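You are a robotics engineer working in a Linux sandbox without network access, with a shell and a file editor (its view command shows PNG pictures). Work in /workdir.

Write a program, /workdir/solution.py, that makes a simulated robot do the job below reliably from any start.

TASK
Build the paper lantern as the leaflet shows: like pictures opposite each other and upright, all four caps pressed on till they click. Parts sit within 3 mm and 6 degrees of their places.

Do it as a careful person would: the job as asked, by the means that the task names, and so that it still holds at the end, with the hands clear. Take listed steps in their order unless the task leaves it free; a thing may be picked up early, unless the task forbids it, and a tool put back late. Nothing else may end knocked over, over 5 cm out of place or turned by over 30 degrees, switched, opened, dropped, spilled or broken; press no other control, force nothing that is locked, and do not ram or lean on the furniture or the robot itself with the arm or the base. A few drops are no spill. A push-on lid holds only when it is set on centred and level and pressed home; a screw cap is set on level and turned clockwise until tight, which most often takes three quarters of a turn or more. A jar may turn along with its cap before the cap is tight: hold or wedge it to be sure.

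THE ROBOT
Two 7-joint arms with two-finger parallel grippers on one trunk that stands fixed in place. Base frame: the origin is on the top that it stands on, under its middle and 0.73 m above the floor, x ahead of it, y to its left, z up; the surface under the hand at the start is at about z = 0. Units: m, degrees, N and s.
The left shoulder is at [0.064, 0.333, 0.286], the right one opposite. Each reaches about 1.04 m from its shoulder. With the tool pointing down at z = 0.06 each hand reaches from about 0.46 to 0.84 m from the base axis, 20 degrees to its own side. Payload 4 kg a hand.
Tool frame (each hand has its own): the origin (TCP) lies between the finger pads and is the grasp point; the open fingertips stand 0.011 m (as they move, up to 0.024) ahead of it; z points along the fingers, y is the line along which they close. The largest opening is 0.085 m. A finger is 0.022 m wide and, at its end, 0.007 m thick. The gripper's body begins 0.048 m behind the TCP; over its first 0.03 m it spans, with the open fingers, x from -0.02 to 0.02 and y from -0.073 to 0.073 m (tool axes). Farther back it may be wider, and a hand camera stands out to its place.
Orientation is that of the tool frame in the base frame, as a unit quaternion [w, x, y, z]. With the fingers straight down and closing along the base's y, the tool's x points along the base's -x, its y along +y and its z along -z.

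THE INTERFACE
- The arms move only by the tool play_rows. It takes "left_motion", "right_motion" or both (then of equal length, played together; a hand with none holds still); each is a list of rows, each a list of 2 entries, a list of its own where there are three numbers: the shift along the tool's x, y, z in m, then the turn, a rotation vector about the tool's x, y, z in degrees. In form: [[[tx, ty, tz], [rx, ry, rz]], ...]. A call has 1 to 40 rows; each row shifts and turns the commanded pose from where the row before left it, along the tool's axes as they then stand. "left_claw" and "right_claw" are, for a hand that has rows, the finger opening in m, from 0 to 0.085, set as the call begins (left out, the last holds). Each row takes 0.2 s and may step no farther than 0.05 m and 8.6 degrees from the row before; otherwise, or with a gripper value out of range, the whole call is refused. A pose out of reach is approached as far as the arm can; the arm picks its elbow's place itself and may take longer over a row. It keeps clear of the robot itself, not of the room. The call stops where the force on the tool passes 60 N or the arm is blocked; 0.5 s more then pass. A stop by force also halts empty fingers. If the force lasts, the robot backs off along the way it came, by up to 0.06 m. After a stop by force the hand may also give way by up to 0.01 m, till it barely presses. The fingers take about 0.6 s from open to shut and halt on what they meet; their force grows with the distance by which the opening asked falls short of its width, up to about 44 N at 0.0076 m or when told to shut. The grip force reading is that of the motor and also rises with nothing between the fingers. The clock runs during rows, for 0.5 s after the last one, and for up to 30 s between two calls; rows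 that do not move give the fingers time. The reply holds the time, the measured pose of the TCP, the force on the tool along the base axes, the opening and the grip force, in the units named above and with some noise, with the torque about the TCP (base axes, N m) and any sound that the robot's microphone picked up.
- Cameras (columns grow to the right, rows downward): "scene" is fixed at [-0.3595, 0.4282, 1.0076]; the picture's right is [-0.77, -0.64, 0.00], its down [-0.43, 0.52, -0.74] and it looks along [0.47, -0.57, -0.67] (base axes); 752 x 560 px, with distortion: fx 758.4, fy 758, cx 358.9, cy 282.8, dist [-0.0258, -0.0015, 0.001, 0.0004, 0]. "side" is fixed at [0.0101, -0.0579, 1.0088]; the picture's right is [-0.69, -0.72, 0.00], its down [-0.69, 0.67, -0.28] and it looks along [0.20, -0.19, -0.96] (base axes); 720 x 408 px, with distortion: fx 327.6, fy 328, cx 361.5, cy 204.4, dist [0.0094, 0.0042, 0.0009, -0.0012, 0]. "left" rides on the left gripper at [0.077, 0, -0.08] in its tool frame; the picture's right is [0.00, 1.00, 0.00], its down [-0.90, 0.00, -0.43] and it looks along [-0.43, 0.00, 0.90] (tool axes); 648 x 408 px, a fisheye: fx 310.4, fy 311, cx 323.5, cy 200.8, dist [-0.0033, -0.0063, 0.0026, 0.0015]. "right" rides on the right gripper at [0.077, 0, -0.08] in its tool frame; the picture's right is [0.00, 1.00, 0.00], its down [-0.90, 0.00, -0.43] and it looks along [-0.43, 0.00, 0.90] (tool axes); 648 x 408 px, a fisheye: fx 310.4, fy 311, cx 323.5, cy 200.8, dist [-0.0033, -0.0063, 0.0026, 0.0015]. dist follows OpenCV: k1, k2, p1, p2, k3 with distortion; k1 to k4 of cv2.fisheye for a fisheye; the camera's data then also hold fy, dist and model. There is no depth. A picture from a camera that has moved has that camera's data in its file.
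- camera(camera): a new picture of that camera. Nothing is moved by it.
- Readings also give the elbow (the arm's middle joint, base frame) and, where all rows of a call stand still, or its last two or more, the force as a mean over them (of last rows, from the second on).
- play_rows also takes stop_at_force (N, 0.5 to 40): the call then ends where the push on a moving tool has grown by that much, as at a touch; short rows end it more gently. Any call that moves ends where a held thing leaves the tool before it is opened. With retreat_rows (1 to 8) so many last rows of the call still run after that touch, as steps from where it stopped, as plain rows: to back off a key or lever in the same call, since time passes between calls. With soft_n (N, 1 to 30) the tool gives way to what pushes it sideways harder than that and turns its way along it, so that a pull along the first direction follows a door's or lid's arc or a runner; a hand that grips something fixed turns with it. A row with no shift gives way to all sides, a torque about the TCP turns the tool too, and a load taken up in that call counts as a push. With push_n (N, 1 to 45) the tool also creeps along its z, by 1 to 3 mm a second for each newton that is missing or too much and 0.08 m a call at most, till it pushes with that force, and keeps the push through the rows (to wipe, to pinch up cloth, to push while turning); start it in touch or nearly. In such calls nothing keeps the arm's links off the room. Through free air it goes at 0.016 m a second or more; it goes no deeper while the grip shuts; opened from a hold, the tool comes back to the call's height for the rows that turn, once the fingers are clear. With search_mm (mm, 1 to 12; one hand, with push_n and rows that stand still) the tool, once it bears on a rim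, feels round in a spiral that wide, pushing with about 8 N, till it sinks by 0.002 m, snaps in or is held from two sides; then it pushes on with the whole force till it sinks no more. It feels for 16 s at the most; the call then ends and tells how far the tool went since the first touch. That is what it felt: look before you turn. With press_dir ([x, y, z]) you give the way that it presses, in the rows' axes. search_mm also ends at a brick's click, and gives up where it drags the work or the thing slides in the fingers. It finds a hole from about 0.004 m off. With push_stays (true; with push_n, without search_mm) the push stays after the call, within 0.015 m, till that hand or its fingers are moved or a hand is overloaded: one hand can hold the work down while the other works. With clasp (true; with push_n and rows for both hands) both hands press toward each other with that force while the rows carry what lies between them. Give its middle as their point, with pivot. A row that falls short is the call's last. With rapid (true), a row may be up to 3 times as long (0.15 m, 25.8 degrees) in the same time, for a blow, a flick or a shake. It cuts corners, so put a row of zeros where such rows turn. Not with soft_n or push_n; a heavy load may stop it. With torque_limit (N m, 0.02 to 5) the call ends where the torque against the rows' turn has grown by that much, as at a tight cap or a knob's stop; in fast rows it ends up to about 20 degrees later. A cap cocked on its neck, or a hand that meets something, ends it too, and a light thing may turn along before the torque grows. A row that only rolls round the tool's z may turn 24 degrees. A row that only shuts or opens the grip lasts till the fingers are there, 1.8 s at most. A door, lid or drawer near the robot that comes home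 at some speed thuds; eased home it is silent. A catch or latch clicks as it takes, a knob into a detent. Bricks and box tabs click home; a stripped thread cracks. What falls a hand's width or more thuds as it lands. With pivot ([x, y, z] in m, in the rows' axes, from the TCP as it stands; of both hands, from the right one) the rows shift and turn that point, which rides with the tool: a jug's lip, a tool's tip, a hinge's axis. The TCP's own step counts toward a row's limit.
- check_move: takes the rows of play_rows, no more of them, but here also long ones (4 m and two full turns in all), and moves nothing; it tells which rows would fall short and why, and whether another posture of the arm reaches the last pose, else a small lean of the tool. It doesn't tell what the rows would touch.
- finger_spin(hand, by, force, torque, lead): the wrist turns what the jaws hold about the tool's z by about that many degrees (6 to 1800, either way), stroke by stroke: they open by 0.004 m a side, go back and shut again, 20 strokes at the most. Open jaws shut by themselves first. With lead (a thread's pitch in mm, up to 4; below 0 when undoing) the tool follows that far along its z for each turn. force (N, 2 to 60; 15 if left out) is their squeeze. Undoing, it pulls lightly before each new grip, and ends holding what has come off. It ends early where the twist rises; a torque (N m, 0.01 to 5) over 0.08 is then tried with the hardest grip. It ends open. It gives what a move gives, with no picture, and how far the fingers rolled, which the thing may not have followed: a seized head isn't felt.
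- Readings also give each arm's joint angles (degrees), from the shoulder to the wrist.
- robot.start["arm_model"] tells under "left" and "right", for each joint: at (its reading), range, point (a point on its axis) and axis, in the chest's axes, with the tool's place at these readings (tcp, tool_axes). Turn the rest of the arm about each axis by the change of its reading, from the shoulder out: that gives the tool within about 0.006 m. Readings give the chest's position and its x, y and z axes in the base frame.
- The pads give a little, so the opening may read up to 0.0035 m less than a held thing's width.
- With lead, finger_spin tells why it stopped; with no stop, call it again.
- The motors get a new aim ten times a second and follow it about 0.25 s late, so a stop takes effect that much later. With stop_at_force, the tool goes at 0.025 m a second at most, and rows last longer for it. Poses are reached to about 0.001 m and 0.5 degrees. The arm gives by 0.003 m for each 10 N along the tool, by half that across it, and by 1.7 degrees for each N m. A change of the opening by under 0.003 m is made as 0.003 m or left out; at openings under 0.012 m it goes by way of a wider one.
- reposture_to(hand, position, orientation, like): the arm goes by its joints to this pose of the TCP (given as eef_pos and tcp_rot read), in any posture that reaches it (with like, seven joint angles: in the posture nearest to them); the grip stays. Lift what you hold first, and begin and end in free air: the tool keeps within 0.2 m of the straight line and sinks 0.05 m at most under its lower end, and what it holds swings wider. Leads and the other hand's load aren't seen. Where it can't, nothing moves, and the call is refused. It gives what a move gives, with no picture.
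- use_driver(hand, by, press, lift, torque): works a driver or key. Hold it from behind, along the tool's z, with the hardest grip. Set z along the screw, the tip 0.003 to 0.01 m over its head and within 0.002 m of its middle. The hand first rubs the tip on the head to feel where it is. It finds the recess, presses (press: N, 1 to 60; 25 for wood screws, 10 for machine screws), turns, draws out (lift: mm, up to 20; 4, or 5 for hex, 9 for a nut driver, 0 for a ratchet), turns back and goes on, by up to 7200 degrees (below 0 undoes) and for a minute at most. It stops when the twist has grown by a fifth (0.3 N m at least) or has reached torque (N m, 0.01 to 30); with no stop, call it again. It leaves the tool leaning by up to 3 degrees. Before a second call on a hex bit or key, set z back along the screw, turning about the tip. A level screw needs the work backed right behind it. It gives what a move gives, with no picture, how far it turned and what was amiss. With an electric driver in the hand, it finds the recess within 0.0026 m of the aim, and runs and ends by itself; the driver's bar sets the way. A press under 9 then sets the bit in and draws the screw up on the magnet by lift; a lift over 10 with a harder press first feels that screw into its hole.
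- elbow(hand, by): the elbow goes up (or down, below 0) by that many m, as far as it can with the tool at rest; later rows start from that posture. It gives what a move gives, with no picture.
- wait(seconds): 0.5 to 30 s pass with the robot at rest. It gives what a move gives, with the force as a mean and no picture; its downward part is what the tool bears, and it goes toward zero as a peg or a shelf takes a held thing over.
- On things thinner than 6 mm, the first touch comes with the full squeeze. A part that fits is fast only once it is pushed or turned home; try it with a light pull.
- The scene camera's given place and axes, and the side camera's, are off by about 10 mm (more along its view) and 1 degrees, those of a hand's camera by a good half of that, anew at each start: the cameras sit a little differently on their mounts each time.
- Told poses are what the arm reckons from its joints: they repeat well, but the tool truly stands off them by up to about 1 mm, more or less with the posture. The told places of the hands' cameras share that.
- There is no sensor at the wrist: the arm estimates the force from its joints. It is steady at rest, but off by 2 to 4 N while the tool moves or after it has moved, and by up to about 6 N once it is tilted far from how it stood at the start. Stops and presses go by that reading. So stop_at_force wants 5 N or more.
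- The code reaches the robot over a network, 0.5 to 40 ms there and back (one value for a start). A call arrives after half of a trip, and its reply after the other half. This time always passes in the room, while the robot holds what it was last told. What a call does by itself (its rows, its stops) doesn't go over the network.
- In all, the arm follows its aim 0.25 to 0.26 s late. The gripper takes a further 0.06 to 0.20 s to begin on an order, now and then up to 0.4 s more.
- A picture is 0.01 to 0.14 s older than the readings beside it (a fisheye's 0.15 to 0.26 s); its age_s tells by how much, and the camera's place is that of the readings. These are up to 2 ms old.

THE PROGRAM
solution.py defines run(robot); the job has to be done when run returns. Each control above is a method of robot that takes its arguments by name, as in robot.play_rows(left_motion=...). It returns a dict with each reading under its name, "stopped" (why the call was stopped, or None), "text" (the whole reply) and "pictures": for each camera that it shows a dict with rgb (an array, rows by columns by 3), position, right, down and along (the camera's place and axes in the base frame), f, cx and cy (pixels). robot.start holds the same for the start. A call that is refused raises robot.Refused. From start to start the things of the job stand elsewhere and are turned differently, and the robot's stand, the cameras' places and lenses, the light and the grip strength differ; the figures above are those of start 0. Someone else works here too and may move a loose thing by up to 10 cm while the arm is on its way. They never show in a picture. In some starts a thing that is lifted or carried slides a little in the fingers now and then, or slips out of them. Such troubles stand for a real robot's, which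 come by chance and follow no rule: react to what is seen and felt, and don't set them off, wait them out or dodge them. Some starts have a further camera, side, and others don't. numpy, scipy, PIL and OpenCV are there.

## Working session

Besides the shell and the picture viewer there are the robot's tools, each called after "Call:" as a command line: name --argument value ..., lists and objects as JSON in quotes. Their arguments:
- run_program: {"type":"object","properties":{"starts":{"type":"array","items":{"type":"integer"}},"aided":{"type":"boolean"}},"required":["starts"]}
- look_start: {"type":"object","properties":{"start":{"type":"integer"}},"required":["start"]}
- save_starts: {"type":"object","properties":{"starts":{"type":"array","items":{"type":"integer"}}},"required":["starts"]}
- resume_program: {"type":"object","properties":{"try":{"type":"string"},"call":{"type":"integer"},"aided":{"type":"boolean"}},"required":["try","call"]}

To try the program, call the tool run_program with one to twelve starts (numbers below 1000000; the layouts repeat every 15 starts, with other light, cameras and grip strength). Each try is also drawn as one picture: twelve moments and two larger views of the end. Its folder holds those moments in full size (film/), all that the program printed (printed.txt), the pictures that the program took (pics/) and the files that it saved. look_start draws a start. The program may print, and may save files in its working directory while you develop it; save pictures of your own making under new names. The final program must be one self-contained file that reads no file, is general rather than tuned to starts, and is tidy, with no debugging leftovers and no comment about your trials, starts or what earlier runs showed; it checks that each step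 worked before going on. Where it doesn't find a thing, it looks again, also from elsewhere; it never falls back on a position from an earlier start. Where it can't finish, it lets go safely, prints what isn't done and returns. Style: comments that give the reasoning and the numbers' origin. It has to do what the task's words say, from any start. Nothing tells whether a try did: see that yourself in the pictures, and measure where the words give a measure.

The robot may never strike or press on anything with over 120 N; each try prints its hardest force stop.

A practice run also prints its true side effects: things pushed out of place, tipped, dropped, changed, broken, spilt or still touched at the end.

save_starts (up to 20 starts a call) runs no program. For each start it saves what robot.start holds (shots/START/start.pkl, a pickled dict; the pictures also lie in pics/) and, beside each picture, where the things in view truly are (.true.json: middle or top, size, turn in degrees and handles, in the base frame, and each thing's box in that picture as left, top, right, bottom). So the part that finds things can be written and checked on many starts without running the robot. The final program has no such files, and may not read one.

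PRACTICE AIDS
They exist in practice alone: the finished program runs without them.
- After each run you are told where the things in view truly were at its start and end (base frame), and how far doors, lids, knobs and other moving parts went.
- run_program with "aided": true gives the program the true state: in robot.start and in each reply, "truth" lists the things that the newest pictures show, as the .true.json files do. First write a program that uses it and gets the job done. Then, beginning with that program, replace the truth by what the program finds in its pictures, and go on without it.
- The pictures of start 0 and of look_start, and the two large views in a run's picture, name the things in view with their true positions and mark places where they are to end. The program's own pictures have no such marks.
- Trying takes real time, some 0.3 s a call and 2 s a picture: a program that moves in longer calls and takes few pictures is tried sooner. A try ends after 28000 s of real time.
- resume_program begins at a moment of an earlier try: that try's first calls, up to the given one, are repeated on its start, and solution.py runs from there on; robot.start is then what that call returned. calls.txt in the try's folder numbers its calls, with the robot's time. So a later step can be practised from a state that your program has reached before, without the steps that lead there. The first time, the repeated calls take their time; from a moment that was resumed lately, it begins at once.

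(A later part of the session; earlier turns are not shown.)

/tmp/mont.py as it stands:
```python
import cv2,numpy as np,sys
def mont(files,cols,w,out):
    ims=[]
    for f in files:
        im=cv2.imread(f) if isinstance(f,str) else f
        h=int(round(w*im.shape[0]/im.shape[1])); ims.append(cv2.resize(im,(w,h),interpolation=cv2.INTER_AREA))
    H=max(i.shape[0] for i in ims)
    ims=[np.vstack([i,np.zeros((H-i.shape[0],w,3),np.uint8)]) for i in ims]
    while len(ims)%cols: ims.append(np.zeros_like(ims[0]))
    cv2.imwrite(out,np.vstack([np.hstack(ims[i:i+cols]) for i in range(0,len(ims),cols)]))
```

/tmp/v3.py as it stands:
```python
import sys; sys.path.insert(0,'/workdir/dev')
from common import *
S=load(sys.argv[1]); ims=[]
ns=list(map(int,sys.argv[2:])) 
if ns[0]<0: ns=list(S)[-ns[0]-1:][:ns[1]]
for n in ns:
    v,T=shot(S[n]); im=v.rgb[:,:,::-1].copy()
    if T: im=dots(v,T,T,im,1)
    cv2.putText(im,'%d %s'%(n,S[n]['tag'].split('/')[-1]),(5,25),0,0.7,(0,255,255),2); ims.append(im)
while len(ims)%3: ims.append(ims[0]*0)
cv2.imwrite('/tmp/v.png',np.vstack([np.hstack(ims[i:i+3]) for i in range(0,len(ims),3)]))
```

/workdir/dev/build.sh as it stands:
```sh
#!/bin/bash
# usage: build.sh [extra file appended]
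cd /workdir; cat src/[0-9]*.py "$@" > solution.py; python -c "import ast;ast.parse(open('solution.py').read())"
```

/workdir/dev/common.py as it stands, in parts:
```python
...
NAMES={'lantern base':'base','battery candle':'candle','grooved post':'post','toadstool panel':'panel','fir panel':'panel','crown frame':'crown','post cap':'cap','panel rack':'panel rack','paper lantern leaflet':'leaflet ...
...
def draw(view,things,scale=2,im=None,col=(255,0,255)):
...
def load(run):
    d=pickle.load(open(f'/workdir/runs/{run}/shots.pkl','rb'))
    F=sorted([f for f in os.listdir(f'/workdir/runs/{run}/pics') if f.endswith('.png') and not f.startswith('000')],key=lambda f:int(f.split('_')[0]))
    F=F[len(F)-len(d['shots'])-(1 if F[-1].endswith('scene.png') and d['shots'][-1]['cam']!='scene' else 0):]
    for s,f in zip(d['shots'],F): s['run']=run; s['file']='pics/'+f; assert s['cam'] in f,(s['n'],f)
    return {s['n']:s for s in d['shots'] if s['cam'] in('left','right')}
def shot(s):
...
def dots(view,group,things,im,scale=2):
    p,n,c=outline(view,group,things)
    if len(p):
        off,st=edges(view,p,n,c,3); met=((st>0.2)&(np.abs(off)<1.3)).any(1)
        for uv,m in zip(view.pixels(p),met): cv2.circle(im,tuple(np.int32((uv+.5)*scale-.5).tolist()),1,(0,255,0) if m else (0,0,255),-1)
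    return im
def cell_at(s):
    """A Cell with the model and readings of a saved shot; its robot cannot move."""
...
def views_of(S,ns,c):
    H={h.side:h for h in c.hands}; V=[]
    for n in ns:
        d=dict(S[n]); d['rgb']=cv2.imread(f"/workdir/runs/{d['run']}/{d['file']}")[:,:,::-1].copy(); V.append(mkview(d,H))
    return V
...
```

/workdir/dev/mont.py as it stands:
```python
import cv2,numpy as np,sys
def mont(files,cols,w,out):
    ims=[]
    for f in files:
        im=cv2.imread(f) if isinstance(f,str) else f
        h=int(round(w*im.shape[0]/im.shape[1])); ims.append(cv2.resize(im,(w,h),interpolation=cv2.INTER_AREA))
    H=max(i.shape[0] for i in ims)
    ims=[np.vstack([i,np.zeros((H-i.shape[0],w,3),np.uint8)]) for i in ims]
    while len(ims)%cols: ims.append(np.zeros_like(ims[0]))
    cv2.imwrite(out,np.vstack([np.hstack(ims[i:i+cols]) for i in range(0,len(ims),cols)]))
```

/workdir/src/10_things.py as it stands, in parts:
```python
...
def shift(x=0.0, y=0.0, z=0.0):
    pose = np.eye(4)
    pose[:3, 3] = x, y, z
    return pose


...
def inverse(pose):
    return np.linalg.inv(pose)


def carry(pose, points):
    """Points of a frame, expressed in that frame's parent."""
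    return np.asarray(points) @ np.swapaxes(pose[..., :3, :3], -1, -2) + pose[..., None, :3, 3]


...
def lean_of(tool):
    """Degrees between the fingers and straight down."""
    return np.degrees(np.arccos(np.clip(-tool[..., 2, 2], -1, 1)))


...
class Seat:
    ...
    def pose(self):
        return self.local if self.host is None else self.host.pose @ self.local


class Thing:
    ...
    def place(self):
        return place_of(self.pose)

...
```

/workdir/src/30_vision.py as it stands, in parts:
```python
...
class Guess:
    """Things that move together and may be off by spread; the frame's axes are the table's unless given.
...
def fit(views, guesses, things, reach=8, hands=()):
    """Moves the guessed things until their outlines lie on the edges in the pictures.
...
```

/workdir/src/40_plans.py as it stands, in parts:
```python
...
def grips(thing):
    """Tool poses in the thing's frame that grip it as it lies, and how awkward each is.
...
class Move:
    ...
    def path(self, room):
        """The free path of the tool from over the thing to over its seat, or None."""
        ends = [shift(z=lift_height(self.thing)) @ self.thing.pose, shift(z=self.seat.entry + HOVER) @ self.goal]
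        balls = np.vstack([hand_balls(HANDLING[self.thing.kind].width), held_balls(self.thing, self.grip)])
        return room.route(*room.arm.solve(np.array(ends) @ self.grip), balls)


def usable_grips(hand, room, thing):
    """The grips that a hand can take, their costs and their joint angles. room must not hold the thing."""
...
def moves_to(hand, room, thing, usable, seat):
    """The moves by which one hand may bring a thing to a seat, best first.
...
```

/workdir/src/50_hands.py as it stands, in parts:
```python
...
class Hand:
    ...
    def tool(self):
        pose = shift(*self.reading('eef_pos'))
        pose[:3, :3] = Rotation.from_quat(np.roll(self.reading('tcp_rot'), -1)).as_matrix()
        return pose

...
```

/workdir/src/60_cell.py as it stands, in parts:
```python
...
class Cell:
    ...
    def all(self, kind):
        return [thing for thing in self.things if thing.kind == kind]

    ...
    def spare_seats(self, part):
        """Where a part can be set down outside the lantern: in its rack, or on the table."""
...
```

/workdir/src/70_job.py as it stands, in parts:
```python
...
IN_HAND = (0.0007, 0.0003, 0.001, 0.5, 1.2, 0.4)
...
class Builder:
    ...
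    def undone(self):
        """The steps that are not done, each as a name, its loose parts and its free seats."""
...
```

View /workdir/runs/021_start41/film.png

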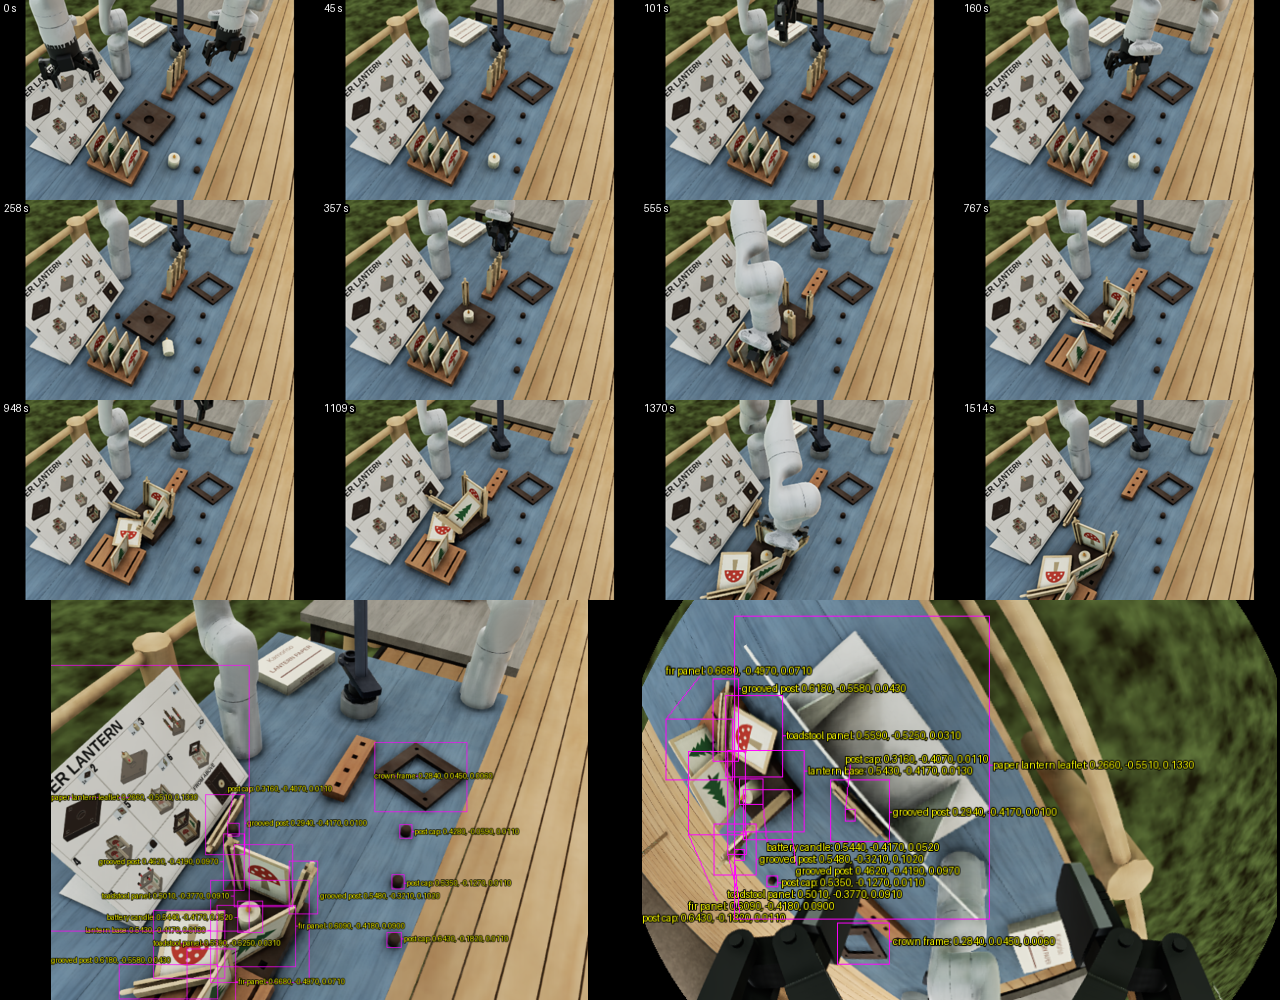

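```bash
cd /workdir; grep -v "^END" runs/021_start41/printed.txt | awk '/dropping post/{p=1} p' | grep -v "post rack\|cap(1)\|crown(1)" | cut -c1-130 | head -75
```

```text
NOTE dropping post at [ 0.366 -0.079  0.22 ] call 269
Going on after this: the post slipped out of the right hand
    [287] best_fit base(3) 0.84 by [-0.7  0.1  0. ] 0.2 err [-0.8  0.2  0.1] 0.3 t0 
    [287] best_fit post(1) 0.77 by [ 0.  0. -0.] 0.2 err [-1.   0.1 -0.5] -0.2 t0 
    [287] best_fit post(1) 0.85 by [-0.  -0.1 -0. ] 0.1 err [-0.8  0.4 -0.5] -0.4 t0 
    [287] best_fit post(1) 0.90 by [-49.9  16.  -80.9] 168.9 err [-0.7  0.8 -0.5] -178.6 t0 
    [287] best_fit post(1) 0.79 by [ -0.   -0.  -10.2] 180.0 err [ -0.8   0.7 -10.7] -179.2 t0 
    [287] best_fit post(1) 0.17 by [ 105.6 -247.4    0.1] 89.9 err [163.8 -52.6 -12.4] -100.0 t0 
    [287] best_fit post(1) 0.15 by [-0.6 -2.1 -3.7] 180.0 err [163.2 -54.8 -16.1] -97.6 t0 
    [287] best_fit post(1) 0.44 by [-250.1  236.7  -74.6] 136.9 err [ -9.3  32.1 -85. ] -0.5 t0 
    [287] best_fit post(1) 0.41 by [-3.7  3.4 -0. ] 180.0 err [-13.   35.5 -85. ] -0.7 t0 
    [299] best_fit post(1) 0.90 by [-0.3  0.3  0. ] 3.7 err [-1.   1.1 -0.5] 177.7 t0 
    [299] best_fit post(1) 0.81 by [  0.    0.1 -10.6] 180.0 err [ -1.    1.2 -11.1] 178.2 t0 
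MOVE [299] t=412 right post [ 0.271 -0.157  0.01 ] cost 3 lean 0/0 cpu 0.3
    [303] fetch post(1) 0.87 by [ 0.2 -0.1  0. ] 0.4 err [-0.7  0.2 -0.5] -0.5 t0 
    [318] look_at_held post(1) 0.89 by [-0.3  0.2  0.8] 0.1 err [-1.1  0.7  0.6] -0.5 t0 
    [322] look_at_held post(1) 0.90 by [ 0.  -0.1  0.1] 0.1 err [-0.7  1.1  1. ] 0.3 t0 
    [322] look_at_held base(3) 0.81 by [0.1 0.6 0. ] 0.1 err [-0.7  0.8  0.1] 0.2 t0 
  [327] t=437.0 play_rows stopped in row 6 (right hand): the force on the tool changed [] [0.4741, -0.2971, 0.1485] F [0.1, -1.0, 
    [335] best_fit base(4) 0.84 by [0.1 0.2 0. ] 0.1 err [-0.6  1.   0.1] 0.3 t0 
    [335] best_fit post(1) 0.94 by [-0.  0. -0.] 0.1 err [-0.3  1.  -0.5] 0.2 t0 
MOVE [335] t=443 right post [ 0.37 -0.08  0.  ] cost 2 lean 0/0 cpu 0.4
    [339] fetch post(1) 0.85 by [ 0.1 -0.6  0. ] 0.2 err [-0.9  0.5 -0.5] -2.1 t0 
    [354] look_at_held post(1) 0.90 by [-0.5  0.4  0.1] 0.5 err [-1.2  0.8  0.1] -0.9 t0 
    [358] look_at_held post(1) 0.96 by [ 0.1 -0.3 -0.2] 0.2 err [-0.3  0.4  0.3] -0.7 t1 
    [358] look_at_held base(4) 0.72 by [ 0.3 -0.2 -0. ] 0.0 err [-0.3  0.8  0.1] 0.3 t0 
  [363] t=470.5 play_rows stopped in row 6 (right hand): the force on the tool changed [] [0.381, -0.366, 0.1489] F [-2.1, -0.1, 1
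    [371] best_fit base(5) 0.84 by [-0.3 -0.2  0. ] 0.1 err [-0.6  0.6  0.1] 0.1 t0 
    [371] best_fit post(1) 0.89 by [-0.   0.1  0.1] 0.0 err [-0.9  0.4 -0.4] -0.9 t0 
MOVE [371] t=477 left post [ 0.235 -0.122  0.01 ] cost 1 lean 0/0 cpu 0.1
    [378] fetch post(1) 0.80 by [0.4 0.3 0. ] 0.2 err [ 0.4  0.3 -0.5] -0.5 t0 
    [393] look_at_held post(1) 0.71 by [-0.1  0.4 -0. ] 0.3 err [ 0.3  0.3 -0.3] -0.5 t0 
    [397] look_at_held post(1) 0.71 by [-0.  -0.1 -0.4] 0.2 err [ 0.7  0.7 -0.9] 0.1 t0 
    [397] look_at_held base(5) 0.89 by [ 0.1 -0.4 -0. ] 0.1 err [-0.5  0.2  0.1] 0.2 t0 
    [411] best_fit base(6) 0.91 by [0.2 0.1 0. ] 0.1 err [-0.3  0.3  0.1] 0.3 t0 
    [411] best_fit post(1) 0.92 by [-0.   0.1  0.1] 0.1 err [-0.3 -0.3 -0.4] 0.3 t0 
MOVE [411] t=530 right panel [ 0.565 -0.392  0.006] cost 3 lean 0/0 cpu 0.4
    [419] fetch panel rack(5) 0.84 by [-0.3  0.6  0. ] 0.0 err [-0.6  1.1  0. ] -0.4 t0 
    [419] fetch panel(1) 0.90 by [ 0.1 -0.   0. ] 0.0 err [-1.6  0.1 -0. ] -0.2 t2 toadstool
    [434] look_at_held panel(1) 0.98 by [0.4 0.2 0.1] 0.5 err [-0.8  0.6  0.2] -0.2 t1 toadstool
    [438] look_at_held panel(1) 0.97 by [0.2 0.3 0.1] 0.3 err [-1.  -0.5  0.3] 0.8 t0 toadstool
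    [438] look_at_held base(6) 0.83 by [-0.1  0.6  0. ] 0.0 err [-0.4  1.   0.1] 0.3 t0 
  [443] t=574.2 play_rows stopped in row 30 (right hand): the force on the tool change [] [0.3553, -0.2398, 0.1505] F [0.3, -1.3, 
    [451] best_fit base(7) 0.83 by [-0.5 -0.1  0. ] 0.0 err [-0.8  0.9  0.1] 0.3 t0 
    [451] best_fit panel(1) 0.92 by [-0.2  0.1 -0. ] 0.3 err [-0.1  0.2 -0. ] 0.1 t0 toadstool
MOVE [451] t=581 right panel [ 0.474 -0.492  0.006] cost 3 lean 0/0 cpu 0.7
    [458] fetch panel rack(4) 0.68 by [-2.4 -2.   0. ] 0.1 err [-2.   1.2  0. ] -0.5 t0 
    [458] fetch panel(1) 0.77 by [-0.6  0.5 -0. ] 0.1 err [-2.  -0.6  0. ] -0.4 t2 toadstool
    [473] look_at_held panel(1) 0.98 by [0.4 0.2 0.1] 0.6 err [-1.3  0.3 -0.2] 0.2 t0 toadstool
    [477] look_at_held panel(1) 0.98 by [0.2 0.2 0.1] 0.5 err [-0.6 -0.1 -0.4] 0.3 t0 toadstool
    [477] look_at_held base(7) 0.77 by [ 0.2  0.4 -0. ] 0.0 err [-0.7  1.3  0.1] 0.2 t0 
    [487] best_fit base(8) 0.52 by [-0.7 -0.   0. ] 0.2 err [-1.3  1.3  0.1] -0.0 t0 
    [487] best_fit panel(1) 0.36 by [-0.1  0.2  0. ] 0.1 err [ 17.4  15.1 -18. ] 2.9 t61 toadstool
MOVE [487] t=626 right panel [ 0.531 -0.426  0.006] cost 3 lean 0/0 cpu 0.6
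    [491] fetch panel rack(3) 0.55 by [-1.7 -2.   0. ] 0.0 err [-0.6  1.2  0. ] -0.5 t0 
    [491] fetch panel(1) 0.32 by [0.1 0.  0. ] 0.3 err [-1.6  1.6 -0. ] -0.3 t3 fir
Going on after this: the panel is not where it was
    [505] best_fit panel rack(3) 0.66 by [ 0.  -0.5  0. ] 0.2 err [-0.6  0.6  0. ] -0.3 t0 
    [505] best_fit base(8) 0.44 by [-0.1 -0.2  0. ] 0.3 err [-1.4  1.   0.1] 0.3 t0 
    [505] best_fit panel(1) 0.70 by [-0.2 -1.2 -0. ] 1.2 err [-1.9 -0.1 -0. ] -0.1 t3 fir
    [505] best_fit panel(1) 0.66 by [-0.1 -0.3 -0. ] 0.6 err [-1.8 -0.  -0. ] -0.4 t3 fir
MOVE [505] t=651 right panel [ 0.5   -0.462  0.006] cost 3 lean 1/0 cpu 0.9
    [509] fetch panel rack(3) 0.81 by [-0.8  0.8  0. ] 0.0 err [-1.4  1.5  0. ] -0.3 t0 
    [509] fetch panel(1) 0.90 by [-0.  -0.1 -0. ] 0.2 err [-2.7  0.7 -0. ] -0.3 t3 fir
    [524] look_at_held panel(1) 0.99 by [ 1.  -0.2  0.1] 1.0 err [-1.7  1.8  0.4] 0.3 t1 fir
    [528] look_at_held panel(1) 0.79 by [ 0.3 -0.2  0.1] 0.3 err [-1.4  1.5 -0.4] 0.2 t1 fir
    [528] look_at_held base(8) 0.50 by [0.1 0.5 0. ] 0.2 err [-1.4  1.5  0.1] 0.1 t0 
  [533] t=688.2 play_rows stopped in row 30 (right hand): the force on the tool change [] [0.436, -0.2464, 0.1569] F [-0.6, 0.5, 1
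    [541] best_fit base(9) 0.27 by [ 0.5 -0.4  0. ] 0.3 err [-0.8  1.1  0.1] -0.2 t0 
Going on after this: the panel is not where it was put
    [553] best_fit panel rack(2) 0.22 by [-0.6 -2.8  0. ] 0.2 err [0.  0.6 0. ] -0.1 t0 
    [553] best_fit panel rack(2) 0.07 by [ 575.4 -415.3    0. ] 179.9 err [59.4 30.7  0. ] 89.8 t0 
    [553] best_fit panel rack(2) 0.23 by [-59.4 -30.5  -0. ] 89.8 err [-0.1  0.3 -0. ] 0.0 t0 
    [553] best_fit panel rack(2) 0.05 by [80.5 53.6  0. ] 89.8 err [80.5 53.9 -0. ] 89.8 t0 
    [591] best_fit panel rack(2) 0.30 by [ 515.8 -445.5    0. ] 89.8 
```

```bash
cd /workdir; awk '$1>=474 && $1<=487' runs/021_start41/log.txt | cut -c1-190; python - <<'E'
import sys; sys.path.insert(0,'/workdir/dev')
from common import *
S=load('021_start41'); print([n for n in S if 440<n<510])
for n in (451,477):
    print(n,[(x['name'][:5],x['centre'],x['yaw'],x['tilt']) for x in S[n]['truth'] if 'post' in x['name'] and 'cap' not in x['name'] or 'base' in x['name']])
E
python /tmp/v3.py 021_start41 451 473 477 483 487 491 2>&1 | tail -1
```

```text
475 611.0 r command<_dropping<travel 23 [ -47.2 -270.7 -129.8]  -> [0.4284, -0.3308, 0.2991] lean 0.6 yaw 36.7 F [0.7, -1.8, 1.1] op 0.0052 27.8 q [-16, 10, -18, 98, 3, 72, 34] 
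476 611.8 r command<_dropping<steady_look 1 [0. 0. 0.]  -> [0.4285, -0.3309, 0.2991] lean 0.6 yaw 36.6 F [0.9, -1.7, 0.9] op 0.0052 26.9 q [-16, 10, -18, 98, 3, 72, 34] 
478 613.0 r command<_dropping<straight 1 [-0.3 -0.6  7.6]  -> [0.4281, -0.3308, 0.2916] lean 0.4 yaw 36.6 F [0.6, -0.9, 1.7] op 0.0052 27.3 q [-16, 10, -18, 98, 3, 72, 34] 
479 619.5 r command<_dropping<feel 30 [ -0.5   0.1 146.1]  -> [0.4284, -0.33, 0.1456] lean 0.3 yaw 36.8 F [1.1, 0.7, 4.2] op 0.0052 27.4 q [-14, 22, -18, 115, 10, 44, 27] 
480 620.6 r command<_dropping<set_fingers 2 [0. 0. 0.] 0.019 -> [0.4277, -0.33, 0.1445] lean 0.3 yaw 36.8 F [-0.3, 0.5, 1.1] op 0.0188 0.1 q [-14, 22, -18, 115, 10, 44, 27] 
481 622.0 r command<_dropping<straight 4 [  0.   0. -75.]  -> [0.4271, -0.3299, 0.2198] lean 0.3 yaw 36.8 F [-0.4, -1.1, 0.0] op 0.0188 0.0 q [-16, 15, -20, 108, 6, 58, 31] 
482 622.7 r command<_dropping<steady_look 1 [0. 0. 0.]  -> [0.4273, -0.3299, 0.2193] lean 0.3 yaw 36.8 F [-0.2, -1.2, 0.0] op 0.0188 0.0 q [-16, 15, -20, 108, 6, 58, 31] 
485 625.6 r command<_dropping<travel 10 [ 21.1  50.2 -19.7] 0.085 -> [0.4585, -0.3841, 0.2279] lean 24.2 yaw -27.8 F [-1.8, 1.1, -0.8] op 0.0853 0.1 q [-23, 30, -5, 87, -14, 82, -8] 
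486 626.3 r command<_dropping<steady_look 1 [0. 0. 0.]  -> [0.4584, -0.3839, 0.2281] lean 24.2 yaw -27.7 F [-1.6, 1.0, -0.6] op 0.0853 0.1 q [-23, 30, -5, 87, -14, 82, -8] 
[447, 451, 458, 473, 477, 483, 487, 491, 497, 501, 505, 509]
451 [('lante', [0.393, -0.286, 0.013], -143.0, 0), ('groov', [0.475, -0.297, 0.097], 127.0, 0), ('groov', [0.404, -0.205, 0.097], -142.0, 0), ('groov', [0.382, -0.367, 0.097], 38.0, 0), ('groov', [0.311, -0.274, 0.097], -53.0, 0), ('post ', [0.217, -0.106, 0.012], 137.0, 0)]
477 [('lante', [0.393, -0.286, 0.013], -143.0, 0), ('groov', [0.474, -0.297, 0.097], 127.0, 0), ('groov', [0.404, -0.205, 0.097], -142.0, 0), ('groov', [0.382, -0.367, 0.097], 38.0, 0), ('groov', [0.311, -0.274, 0.097], -53.0, 0)]
```

View /tmp/v.png

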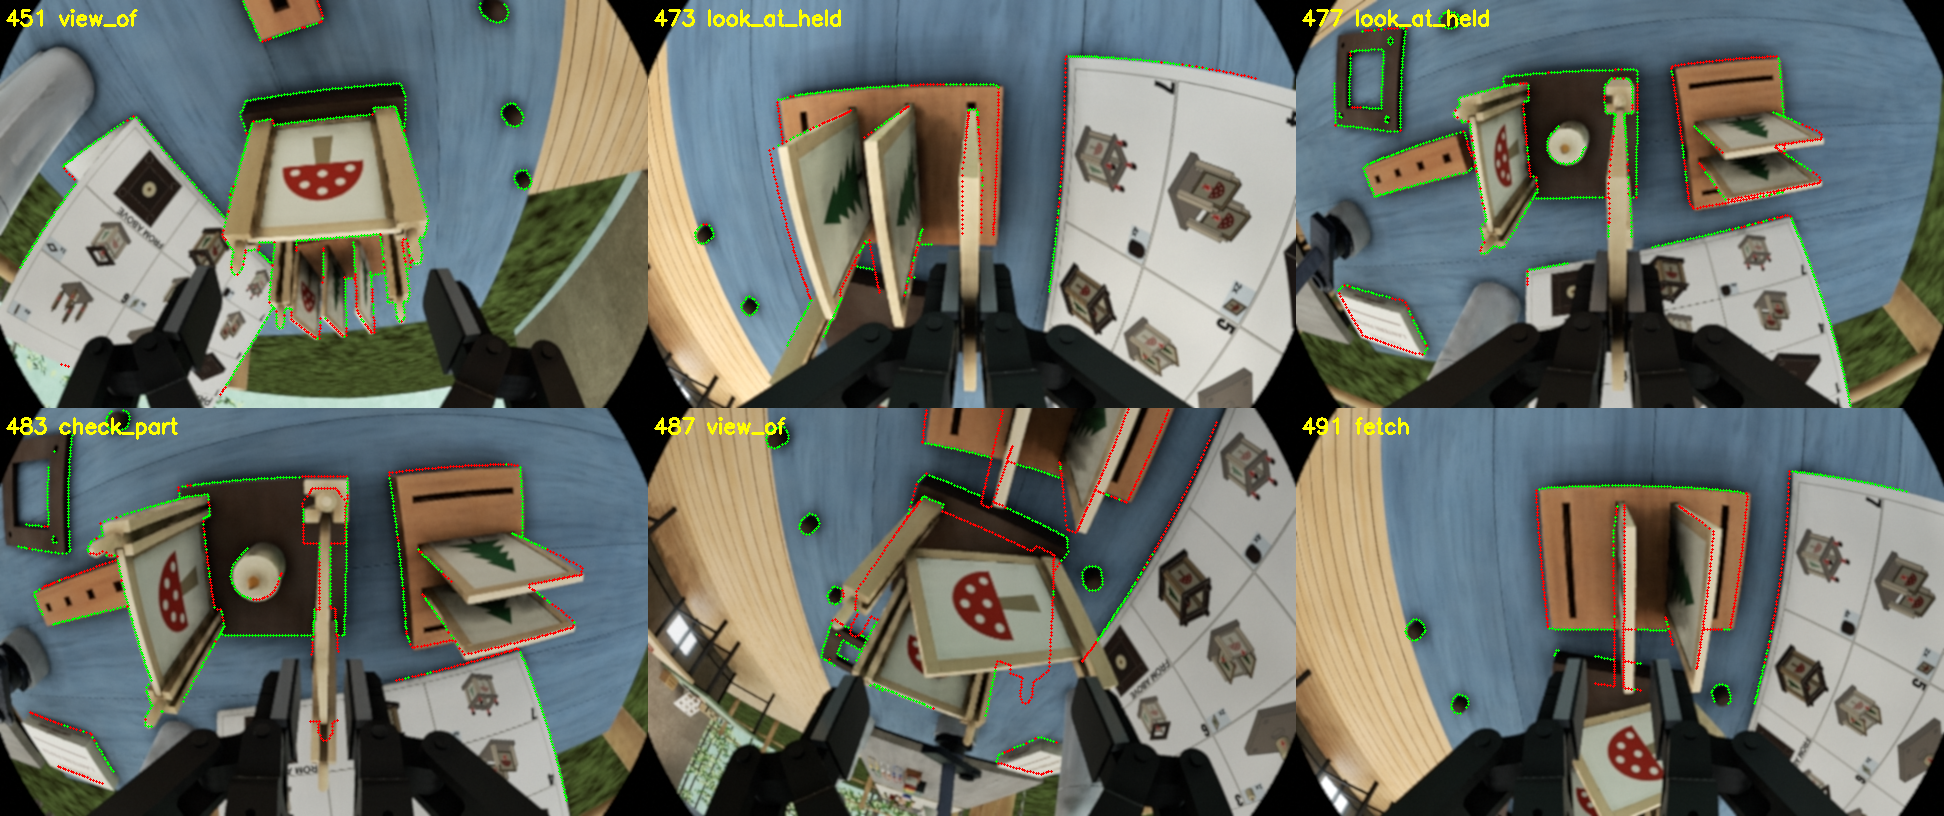

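```bash
cd /workdir; cat > /tmp/z.py <<'E'
import sys; sys.path.insert(0,'/workdir/dev')
from common import *
ims=[]
for a in sys.argv[2:]:
    run,n=a.split(':'); s=load(run)[int(n)]; v,T=shot(s); k=8
    x0,y0,w,h=map(int,sys.argv[1].split(','))
    big=cv2.resize(v.rgb,None,fx=k,fy=k,interpolation=cv2.INTER_CUBIC)[:,:,::-1].copy()
    im=draw(v,[t for t in T if t.kind in('post','panel')],k,big.copy())
    ims+=[big[y0*k:(y0+h)*k,x0*k:(x0+w)*k],im[y0*k:(y0+h)*k,x0*k:(x0+w)*k]]
cv2.imwrite('/tmp/v.png',np.hstack(ims))
E
python /tmp/z.py 300,60,48,100 021_start41:477 021_start41:483
```

```text
(no output)
```

View /tmp/v.png

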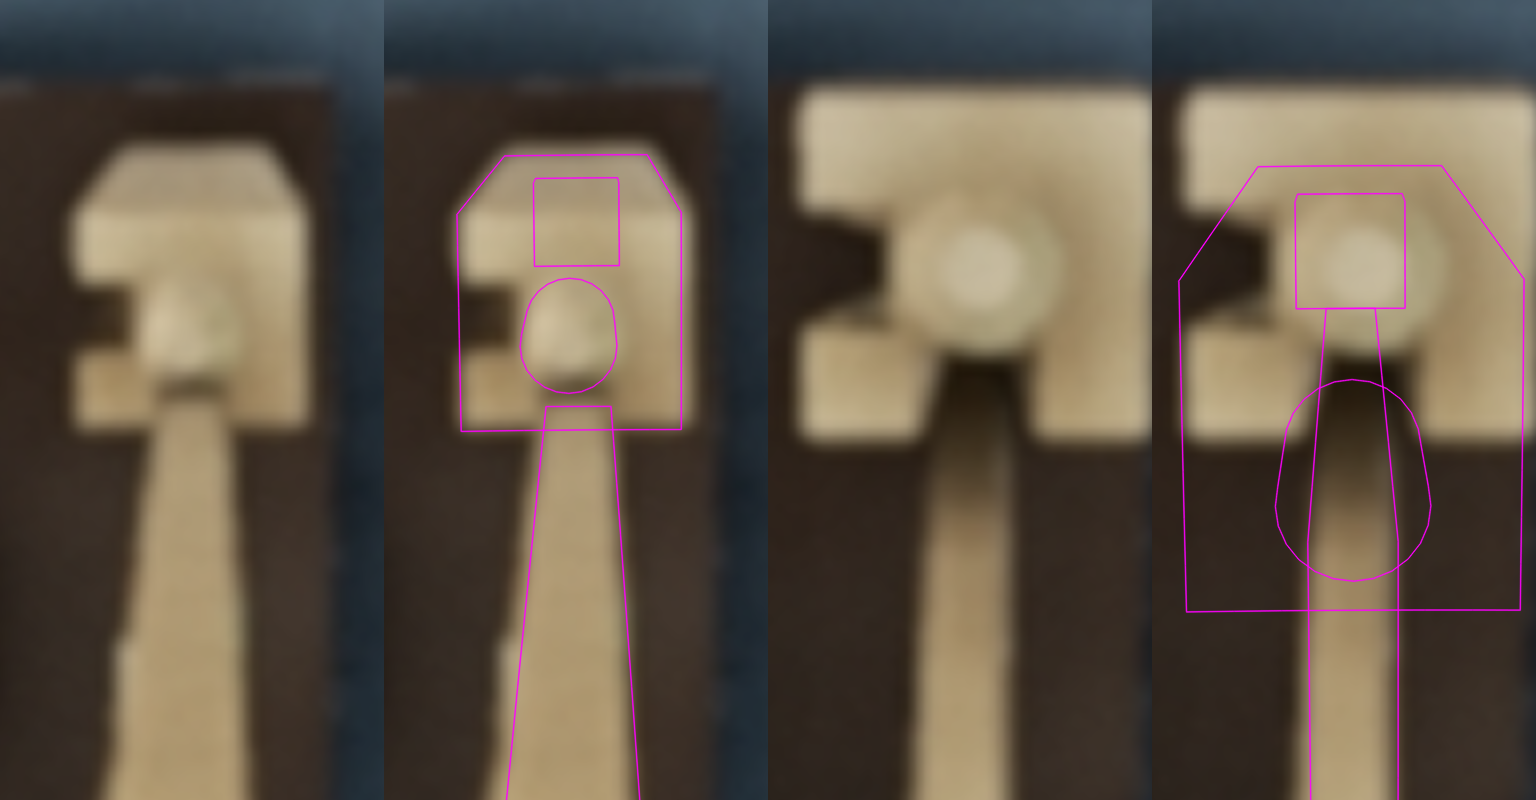

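```bash
cd /workdir; dev/build.sh; cat > /tmp/p1.py <<'E'
import sys; sys.path.insert(0,'/workdir/dev')
from common import *
for run in sys.argv[1:]:
    S=load(run); out=[]
    for n,s in S.items():
        if not s['tag'].endswith('look_at_held'): continue
        c=cell_at(s); h=next(h for h in c.hands if h.side==s['cam'])
        if h.held is None or h.held.kind!='panel': continue
        v=views_of(S,[n],c); th=h.held
        def rel():
            P=inverse(h.tool)@th.pose; nrm=P[:3,1]*np.sign(P[1,1]); p0=P[:3,3]
            y=lambda x,z: p0[1]-(nrm[0]*(x-p0[0])+nrm[2]*(z-p0[2]))/nrm[1]
            C=carry(P,[(-0.052,0,0),(0.052,0,0)]); C=C[np.argsort(-C[:,0])]
            return np.array([y(0,0.011),C[0,1],C[1,1]])*1e3
        if th.place[2]>0.15:
            a=rel(); pads=h.tool@shift(z=0.011); fit(v,[Guess([th],IN_HAND,pads)],c.things,6); b=rel()
            out.append('%s pad/near/far %s'%(h.side[0],b.round(1)))
    print(run,*out)
E
OPENBLAS_NUM_THREADS=1 python /tmp/p1.py 021_start41 020_start31 020_start34 020_start35 020_start37 020_start40 019_start16 019_start23 019_start25
```

```text
021_start41 r pad/near/far [ 0.  -0.2  0.5] r pad/near/far [-0.  -0.5  0.7] r pad/near/far [ 0.1 -0.7  0.3]
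020_start31 r pad/near/far [ 0.4  0.2 -0. ] l pad/near/far [-0.3  0.3 -0.6] l pad/near/far [-0.3  0.  -0.8] r pad/near/far [0.4 0.3 0.1]
020_start34 l pad/near/far [-0.1  0.9  0.1] l pad/near/far [0.3 0.8 0.1] r pad/near/far [-0.   0.3  0.5] l pad/near/far [-0.3 -0.3 -0.7]
020_start35 l pad/near/far [0.2 0.2 0.3] r pad/near/far [ 0.6 -0.1 -0.4] l pad/near/far [-0.1 -0.1 -0.2] l pad/near/far [-0.  -0.4  0. ]
020_start37 r pad/near/far [ 0.2 -0.1  0.6] l pad/near/far [ 0.1 -0.1  0.5] r pad/near/far [0.5 0.4 0.3] r pad/near/far [-0.   0.1  0. ]
020_start40 l pad/near/far [-0.4 -0.5 -0.4] r pad/near/far [-0.7 -0.7 -0.9] l pad/near/far [-0.4 -0.3 -0.7] r pad/near/far [-0.2 -0.6  0.6]
019_start16 l pad/near/far [-0.7  0.1 -0.7] r pad/near/far [ 0.8 -0.4 -0.3] l pad/near/far [ 0.2  0.  -0.1] r pad/near/far [-0.2 -0.8 -0.1]
019_start23 l pad/near/far [ 0.1 -0.4  0.1] l pad/near/far [ 0.2  0.3 -0.4] l pad/near/far [ 0.2 -0.3 -0.5] l pad/near/far [-0.1  0.7 -0.7]
019_start25 l pad/near/far [0.2 0.2 0.3] r pad/near/far [0.1 0.2 0.7] l pad/near/far [-0.2 -0.6 -0.8] r pad/near/far [ 0.1 -1.  -0.1]
```

```bash
cd /workdir; cat > /tmp/c1.py <<'E'
import sys; sys.path.insert(0,'/workdir/dev')
from common import *
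ims=[]
for r in sys.argv[1:]:
    S=load(r); n=[n for n in S][-1]; c=cell_at(S[n]); b=Builder(c)
    for p in c.all('panel'): p.picture=p.picture or 'fir'
    name,parts,seats=b.undone()[0]; th=parts[0]
    print(r,name,th.middle,th.pose[:3,2],th.pose[:3,0],[(x['centre'],x['tilt']) for x in S[n]['truth'] if NAMES.get(x['name'])==th.kind and x['tilt']>5])
    for h in c.hands:
        room=h.room([th],planning=True); u=usable_grips(h,room,th)
        print('  ',h.side,'grips',len(grips(th)[0]),'usable',len(u[0]),sorted(set(np.round(lean_of(th.pose@u[0])).tolist())),'moves',[len(list(moves_to(h,room,th,u,s))) for s in seats],'spare',sum(len(list(moves_to(h,room,th,u,s)))>0 for s in c.spare_seats(th)))
    k=[m for m in S if 'view_of' in S[m]['tag'] and any(x['tilt']>5 and NAMES.get(x['name'])==th.kind for x in S[m]['truth'] or [])]
    k=[m for m in k if any(t[0]==th.kind and abs(t[1][2,2])<0.5 for t in S[m]['things'])][:1] or [n]
    v,T=shot(S[k[0]]); ims.append(dots(v,T,T,v.rgb[:,:,::-1].copy(),1))
while len(ims)%3: ims.append(ims[0]*0)
cv2.imwrite('/tmp/v.png',np.vstack([np.hstack(ims[i:i+3]) for i in range(0,len(ims),3)]))
E
OPENBLAS_NUM_THREADS=1 python /tmp/c1.py 021_start{30,33,36,39,42,44}
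```

```text
021_start30 put in 1 candle [ 0.161 -0.197  0.02 ] [ 0.74  -0.672 -0.   ] [ 0.672  0.74  -0.   ] [([0.168, -0.204, 0.02], 90)]
   left grips 66 usable 0 [] moves [0] spare 0
   right grips 66 usable 0 [] moves [0] spare 0
021_start33 put in 1 post [0.512 0.065 0.085] [-0.  0. -1.] [ 0.191 -0.982 -0.   ] [([0.459, 0.166, 0.01], 90)]
   left grips 44 usable 0 [] moves [0] spare 0
   right grips 44 usable 0 [] moves [0] spare 0
021_start36 put in 1 post [0.434 0.098 0.019] [ 0.649 -0.754  0.105] [0.72  0.653 0.238] [([0.435, 0.097, 0.019], 84)]
   left grips 20 usable 0 [] moves [0] spare 0
   right grips 20 usable 0 [] moves [0] spare 0
021_start39 put in 1 post [0.561 0.004 0.037] [ 0.323 -0.946 -0.001] [-0.009 -0.004  1.   ] [([0.563, 0.003, 0.036], 90)]
   left grips 22 usable 0 [] moves [0] spare 0
   right grips 22 usable 0 [] moves [0] spare 0
021_start42 put in 1 post [ 0.426 -0.377  0.035] [-0.993  0.117  0.026] [0.118 0.992 0.038] [([0.426, -0.377, 0.036], 89)]
   left grips 22 usable 0 [] moves [0] spare 0
   right grips 22 usable 0 [] moves [0] spare 0
021_start44 put in 1 post [0.25  0.444 0.01 ] [-0.658 -0.753 -0.   ] [ 0.753 -0.658 -0.   ] [([0.25, 0.443, 0.01], 90)]
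   left grips 22 usable 3 [15.0, 30.0, 45.0] moves [0] spare 3
   right grips 22 usable 0 [] moves [0] spare 0
```

View /tmp/v.png

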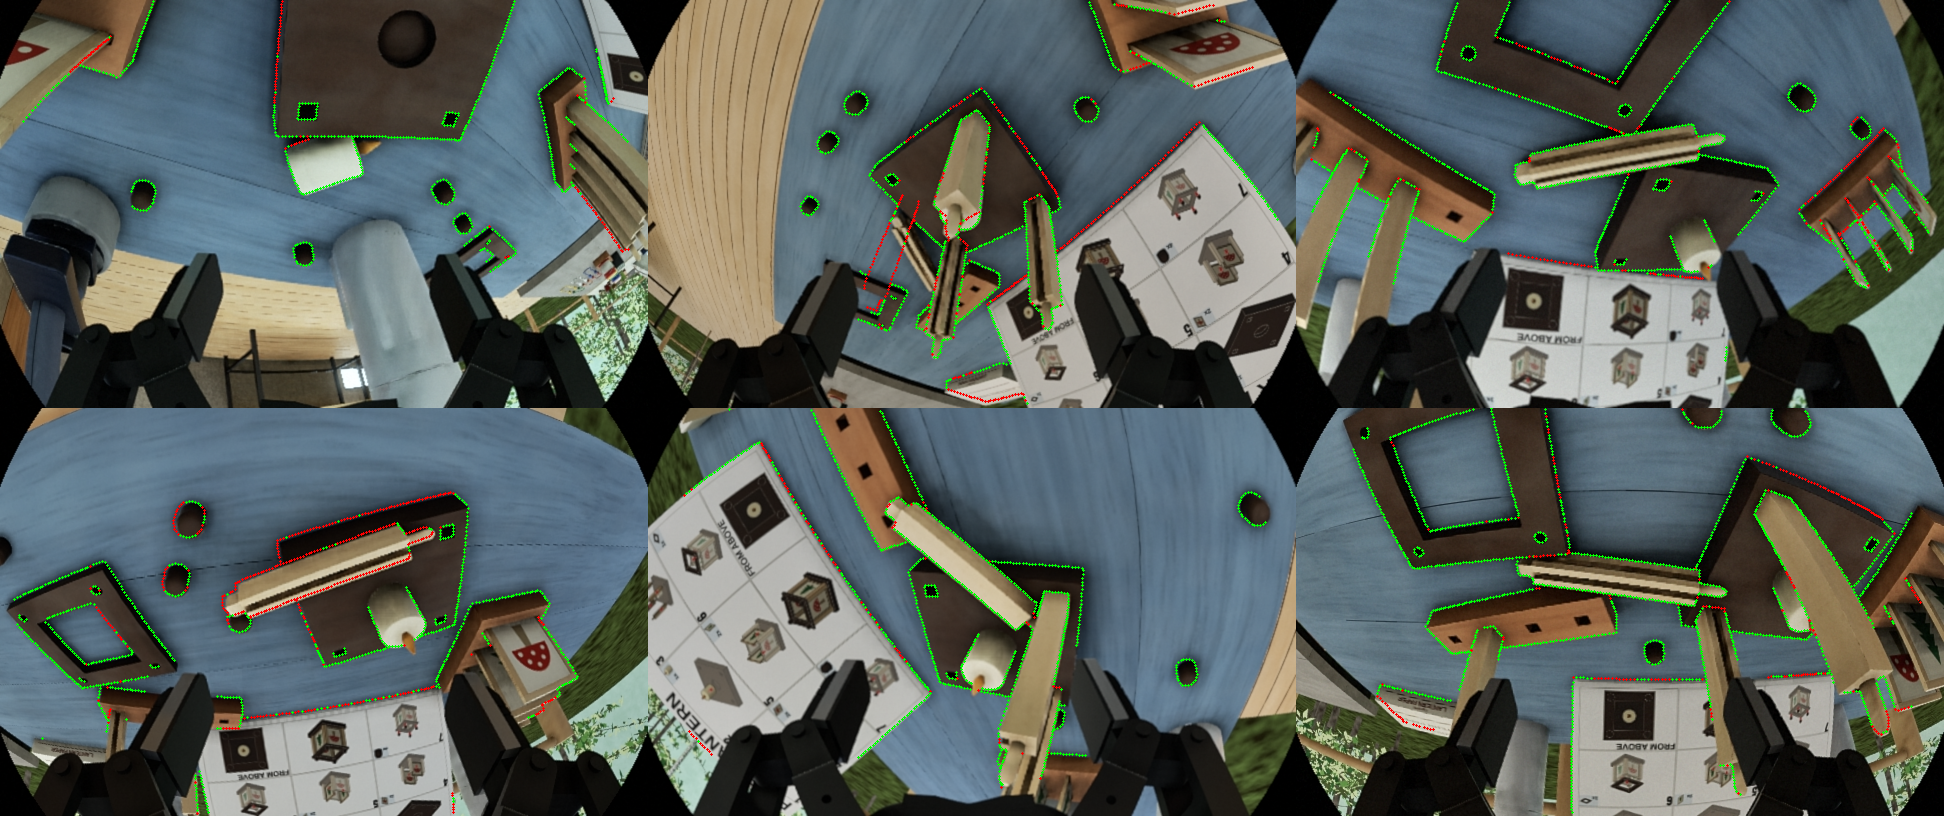

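```bash
cd /workdir; grep -v "^END" runs/021_start33/printed.txt | awk '/dropping post/{p=1} p' | grep "post(1)" | cut -c1-130 | head -14 | tail -11; echo; grep -v "^END" runs/021_start39/printed.txt | grep -B36 -A3 "does not go" | grep "post\|MOVE\|play" | cut -c1-175 | awk 'NR<9 || NR>24'; echo;  grep -v "^END" runs/021_start44/printed.txt | awk '/dropping post/{p=1} p' | grep "MOVE\|held\|fetch\|Going" | cut -c1-150 | head -14; awk '$1>=403 && $1<=411' runs/021_start44/log.txt | cut -c1-170
```

```text
    [295] best_fit post(1) 0.52 by [ 0.4  0.4 -0. ] 180.0 err [  1.4   4.7 -26.5] 138.5 t0 
    [295] best_fit post(1) 0.23 by [  -9.7 -297.4  -16.7] 67.6 err [  -8.3 -292.7  -43.2] -173.7 t0 
    [295] best_fit post(1) 0.23 by [-1.2  9.8  4.2] 179.0 err [  -9.5 -282.8  -38.9] -173.6 t0 
    [295] best_fit post(1) 0.01 by [-123.5  394.1  -57.8] 177.8 err [ 11.2 -92.5 -85. ] 102.2 t0 
    [295] best_fit post(1) 0.00 by [-1.6 -8.9 -0. ] 180.0 err [-58.4  67.6 -87. ] -55.1 t0 
    [307] best_fit post(1) 0.49 by [-2.  -5.4  0. ] 0.6 err [ -0.5  -0.7 -26.5] 138.0 t0 
    [307] best_fit post(1) 0.48 by [ 0.   0.1 -0. ] 180.0 err [ -0.5  -0.6 -26.5] 137.8 t0 
    [330] fetch post(1) 0.82 by [-0.1  0.   0. ] 0.1 err [-0.3  0.3 -0.5] 0.1 t0 
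    [345] look_at_held post(1) 0.76 by [-0.2 -0.1 -0.1] 0.0 err [-0.3  0.1 -0.1] 0.1 t0 
    [349] look_at_held post(1) 0.91 by [-0.2  0.1  0.1] 0.1 err [-0.9  0.1 -0.4] 0.2 t0 
    [362] best_fit post(1) 0.87 by [-0.2 -0.1  0. ] 0.1 err [-0.9  0.2 -0.5] 0.3 t0 

MOVE [247] t=350 right post [0.338 0.233 0.01 ] cost 2 lean 0/0 cpu 0.6
    [255] fetch post rack(3) 0.90 by [0.4 0.8 0. ] 0.2 
    [255] fetch post(1) 0.92 by [-0.1 -0.  -0. ] 0.2 err [ 0.1  0.3 -0.5] -0.2 t0 
    [270] look_at_held post(1) 0.92 by [ 0.1 -0.1  0.4] 0.1 err [0.1 0.2 0.2] -0.2 t0 
    [274] look_at_held post(1) 0.77 by [-0.2 -0.1  0.5] 0.0 err [-0.3 -0.6  0.7] 0.3 t0 
    [287] best_fit post(1) 0.94 by [-0.2 -0.3 -0. ] 0.1 err [-0.6 -0.2 -0.5] -0.1 t0 
MOVE [287] t=403 left post [0.323 0.186 0.01 ] cost 2 lean 0/0 cpu 0.3
    [295] fetch post rack(2) 0.81 by [-0.1 -0.3  0. ] 0.1 
    [367] look_at_held post(1) 0.81 by [ 0.1  0.  -0. ] 0.1 err [ -1.1  -1.  -20.2] -0.0 t1 
  [369] t=479.2 play_rows stopped in row 6 (left hand): the force on the tool changed  [] [0.5491, 0.0125, 0.1667] F [0.4, 0.5, -2.0] 0.0199 26.3
Going on after this: the post does not go into the base

Going on after this: the post slipped out of the left hand
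MOVE [349] t=488 left post [0.412 0.273 0.01 ] cost 1 lean 0/0 cpu 0.2
    [353] fetch post rack(2) 0.89 by [0.2 0.2 0. ] 0.1 
    [353] fetch post(1) 0.91 by [-0.2  0.1 -0. ] 0.2 err [ 0.2  0.5 -0.5] 0.3 t0 
    [368] look_at_held post(1) 0.72 by [-0.1  0.2  0. ] 0.3 err [0.1 0.7 0.3] 0.3 t0 
    [372] look_at_held post(1) 0.87 by [-0.1  0.  -0. ] 0.1 err [-0.2  1.2  0.3] 0.0 t1 
    [372] look_at_held base(4) 0.86 by [-0.2  0.5  0. ] 0.1 err [-0.2  0.1  0.1] -0.0 t0 
MOVE [385] t=525 left post [0.489 0.225 0.009] cost 107 lean 9/90 cpu 0.7
    [389] fetch post(1) 0.91 by [0.  0.2 0. ] 0.1 err [-0.1  1.1  0.3] 0.0 t82 
    [404] look_at_held post(1) 0.84 by [0.9 0.  0.1] 0.4 err [ 0.3  0.8 -0. ] -0.3 t82 
    [408] look_at_held post(1) 0.65 by [ 0.4 -0.3  0. ] 0.4 err [-0.  -0.  -0.6] 1.4 t0 
    [408] look_at_held post rack(1) 0.00 by [0. 0. 0.] 0.0 
Going on after this: the post rack is not where it was
  [411] t=558.8 play_rows stopped in row 15 (left hand): the held thing left the tool; ['heard: thud, thud'] [0.3278, 0.5501, 0.4116] F [0.6, -0.2, -0
403 547.0 l command<_dropping<steady_look 1 [0. 0. 0.]  -> [0.4837, 0.1058, 0.0682] lean 9.2 yaw 87.4 F [0.6, -0.9, -2.0] op 0.0204 40.8 q [23, 39, 2, 100, -16, 41, -96] 
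406 553.3 l command<_dropping<travel 25 [  92.9  -93.6 -166.8]  -> [0.4082, 0.2868, 0.1653] lean 90.5 yaw -89.5 F [0.8, -3.2, -3.8] op 0.02 40.4 q [-52, 64, -12, 116, -56
407 554.0 l command<_dropping<steady_look 1 [0. 0. 0.]  -> [0.4082, 0.2869, 0.1655] lean 90.5 yaw -89.5 F [0.7, -3.2, -3.8] op 0.02 41.1 q [-52, 64, -12, 116, -56, 82, -6
409 555.3 l command<_dropping<straight 3 [-30.   -0.1   0.3]  -> [0.4087, 0.2879, 0.1955] lean 90.4 yaw -97.1 F [2.3, -3.0, -3.9] op 0.02 41.4 q [-52, 60, -12, 118, -57, 
411 558.8 l command<_dropping<travel 17 [ -45.4 -126.  -370.9]  -> [0.3278, 0.5501, 0.4116] lean 7.8 yaw 45.6 F [0.6, -0.2, -0.8] op 0.0 29.6 q [-50, 9, -8, 78, -3, 100, 
```

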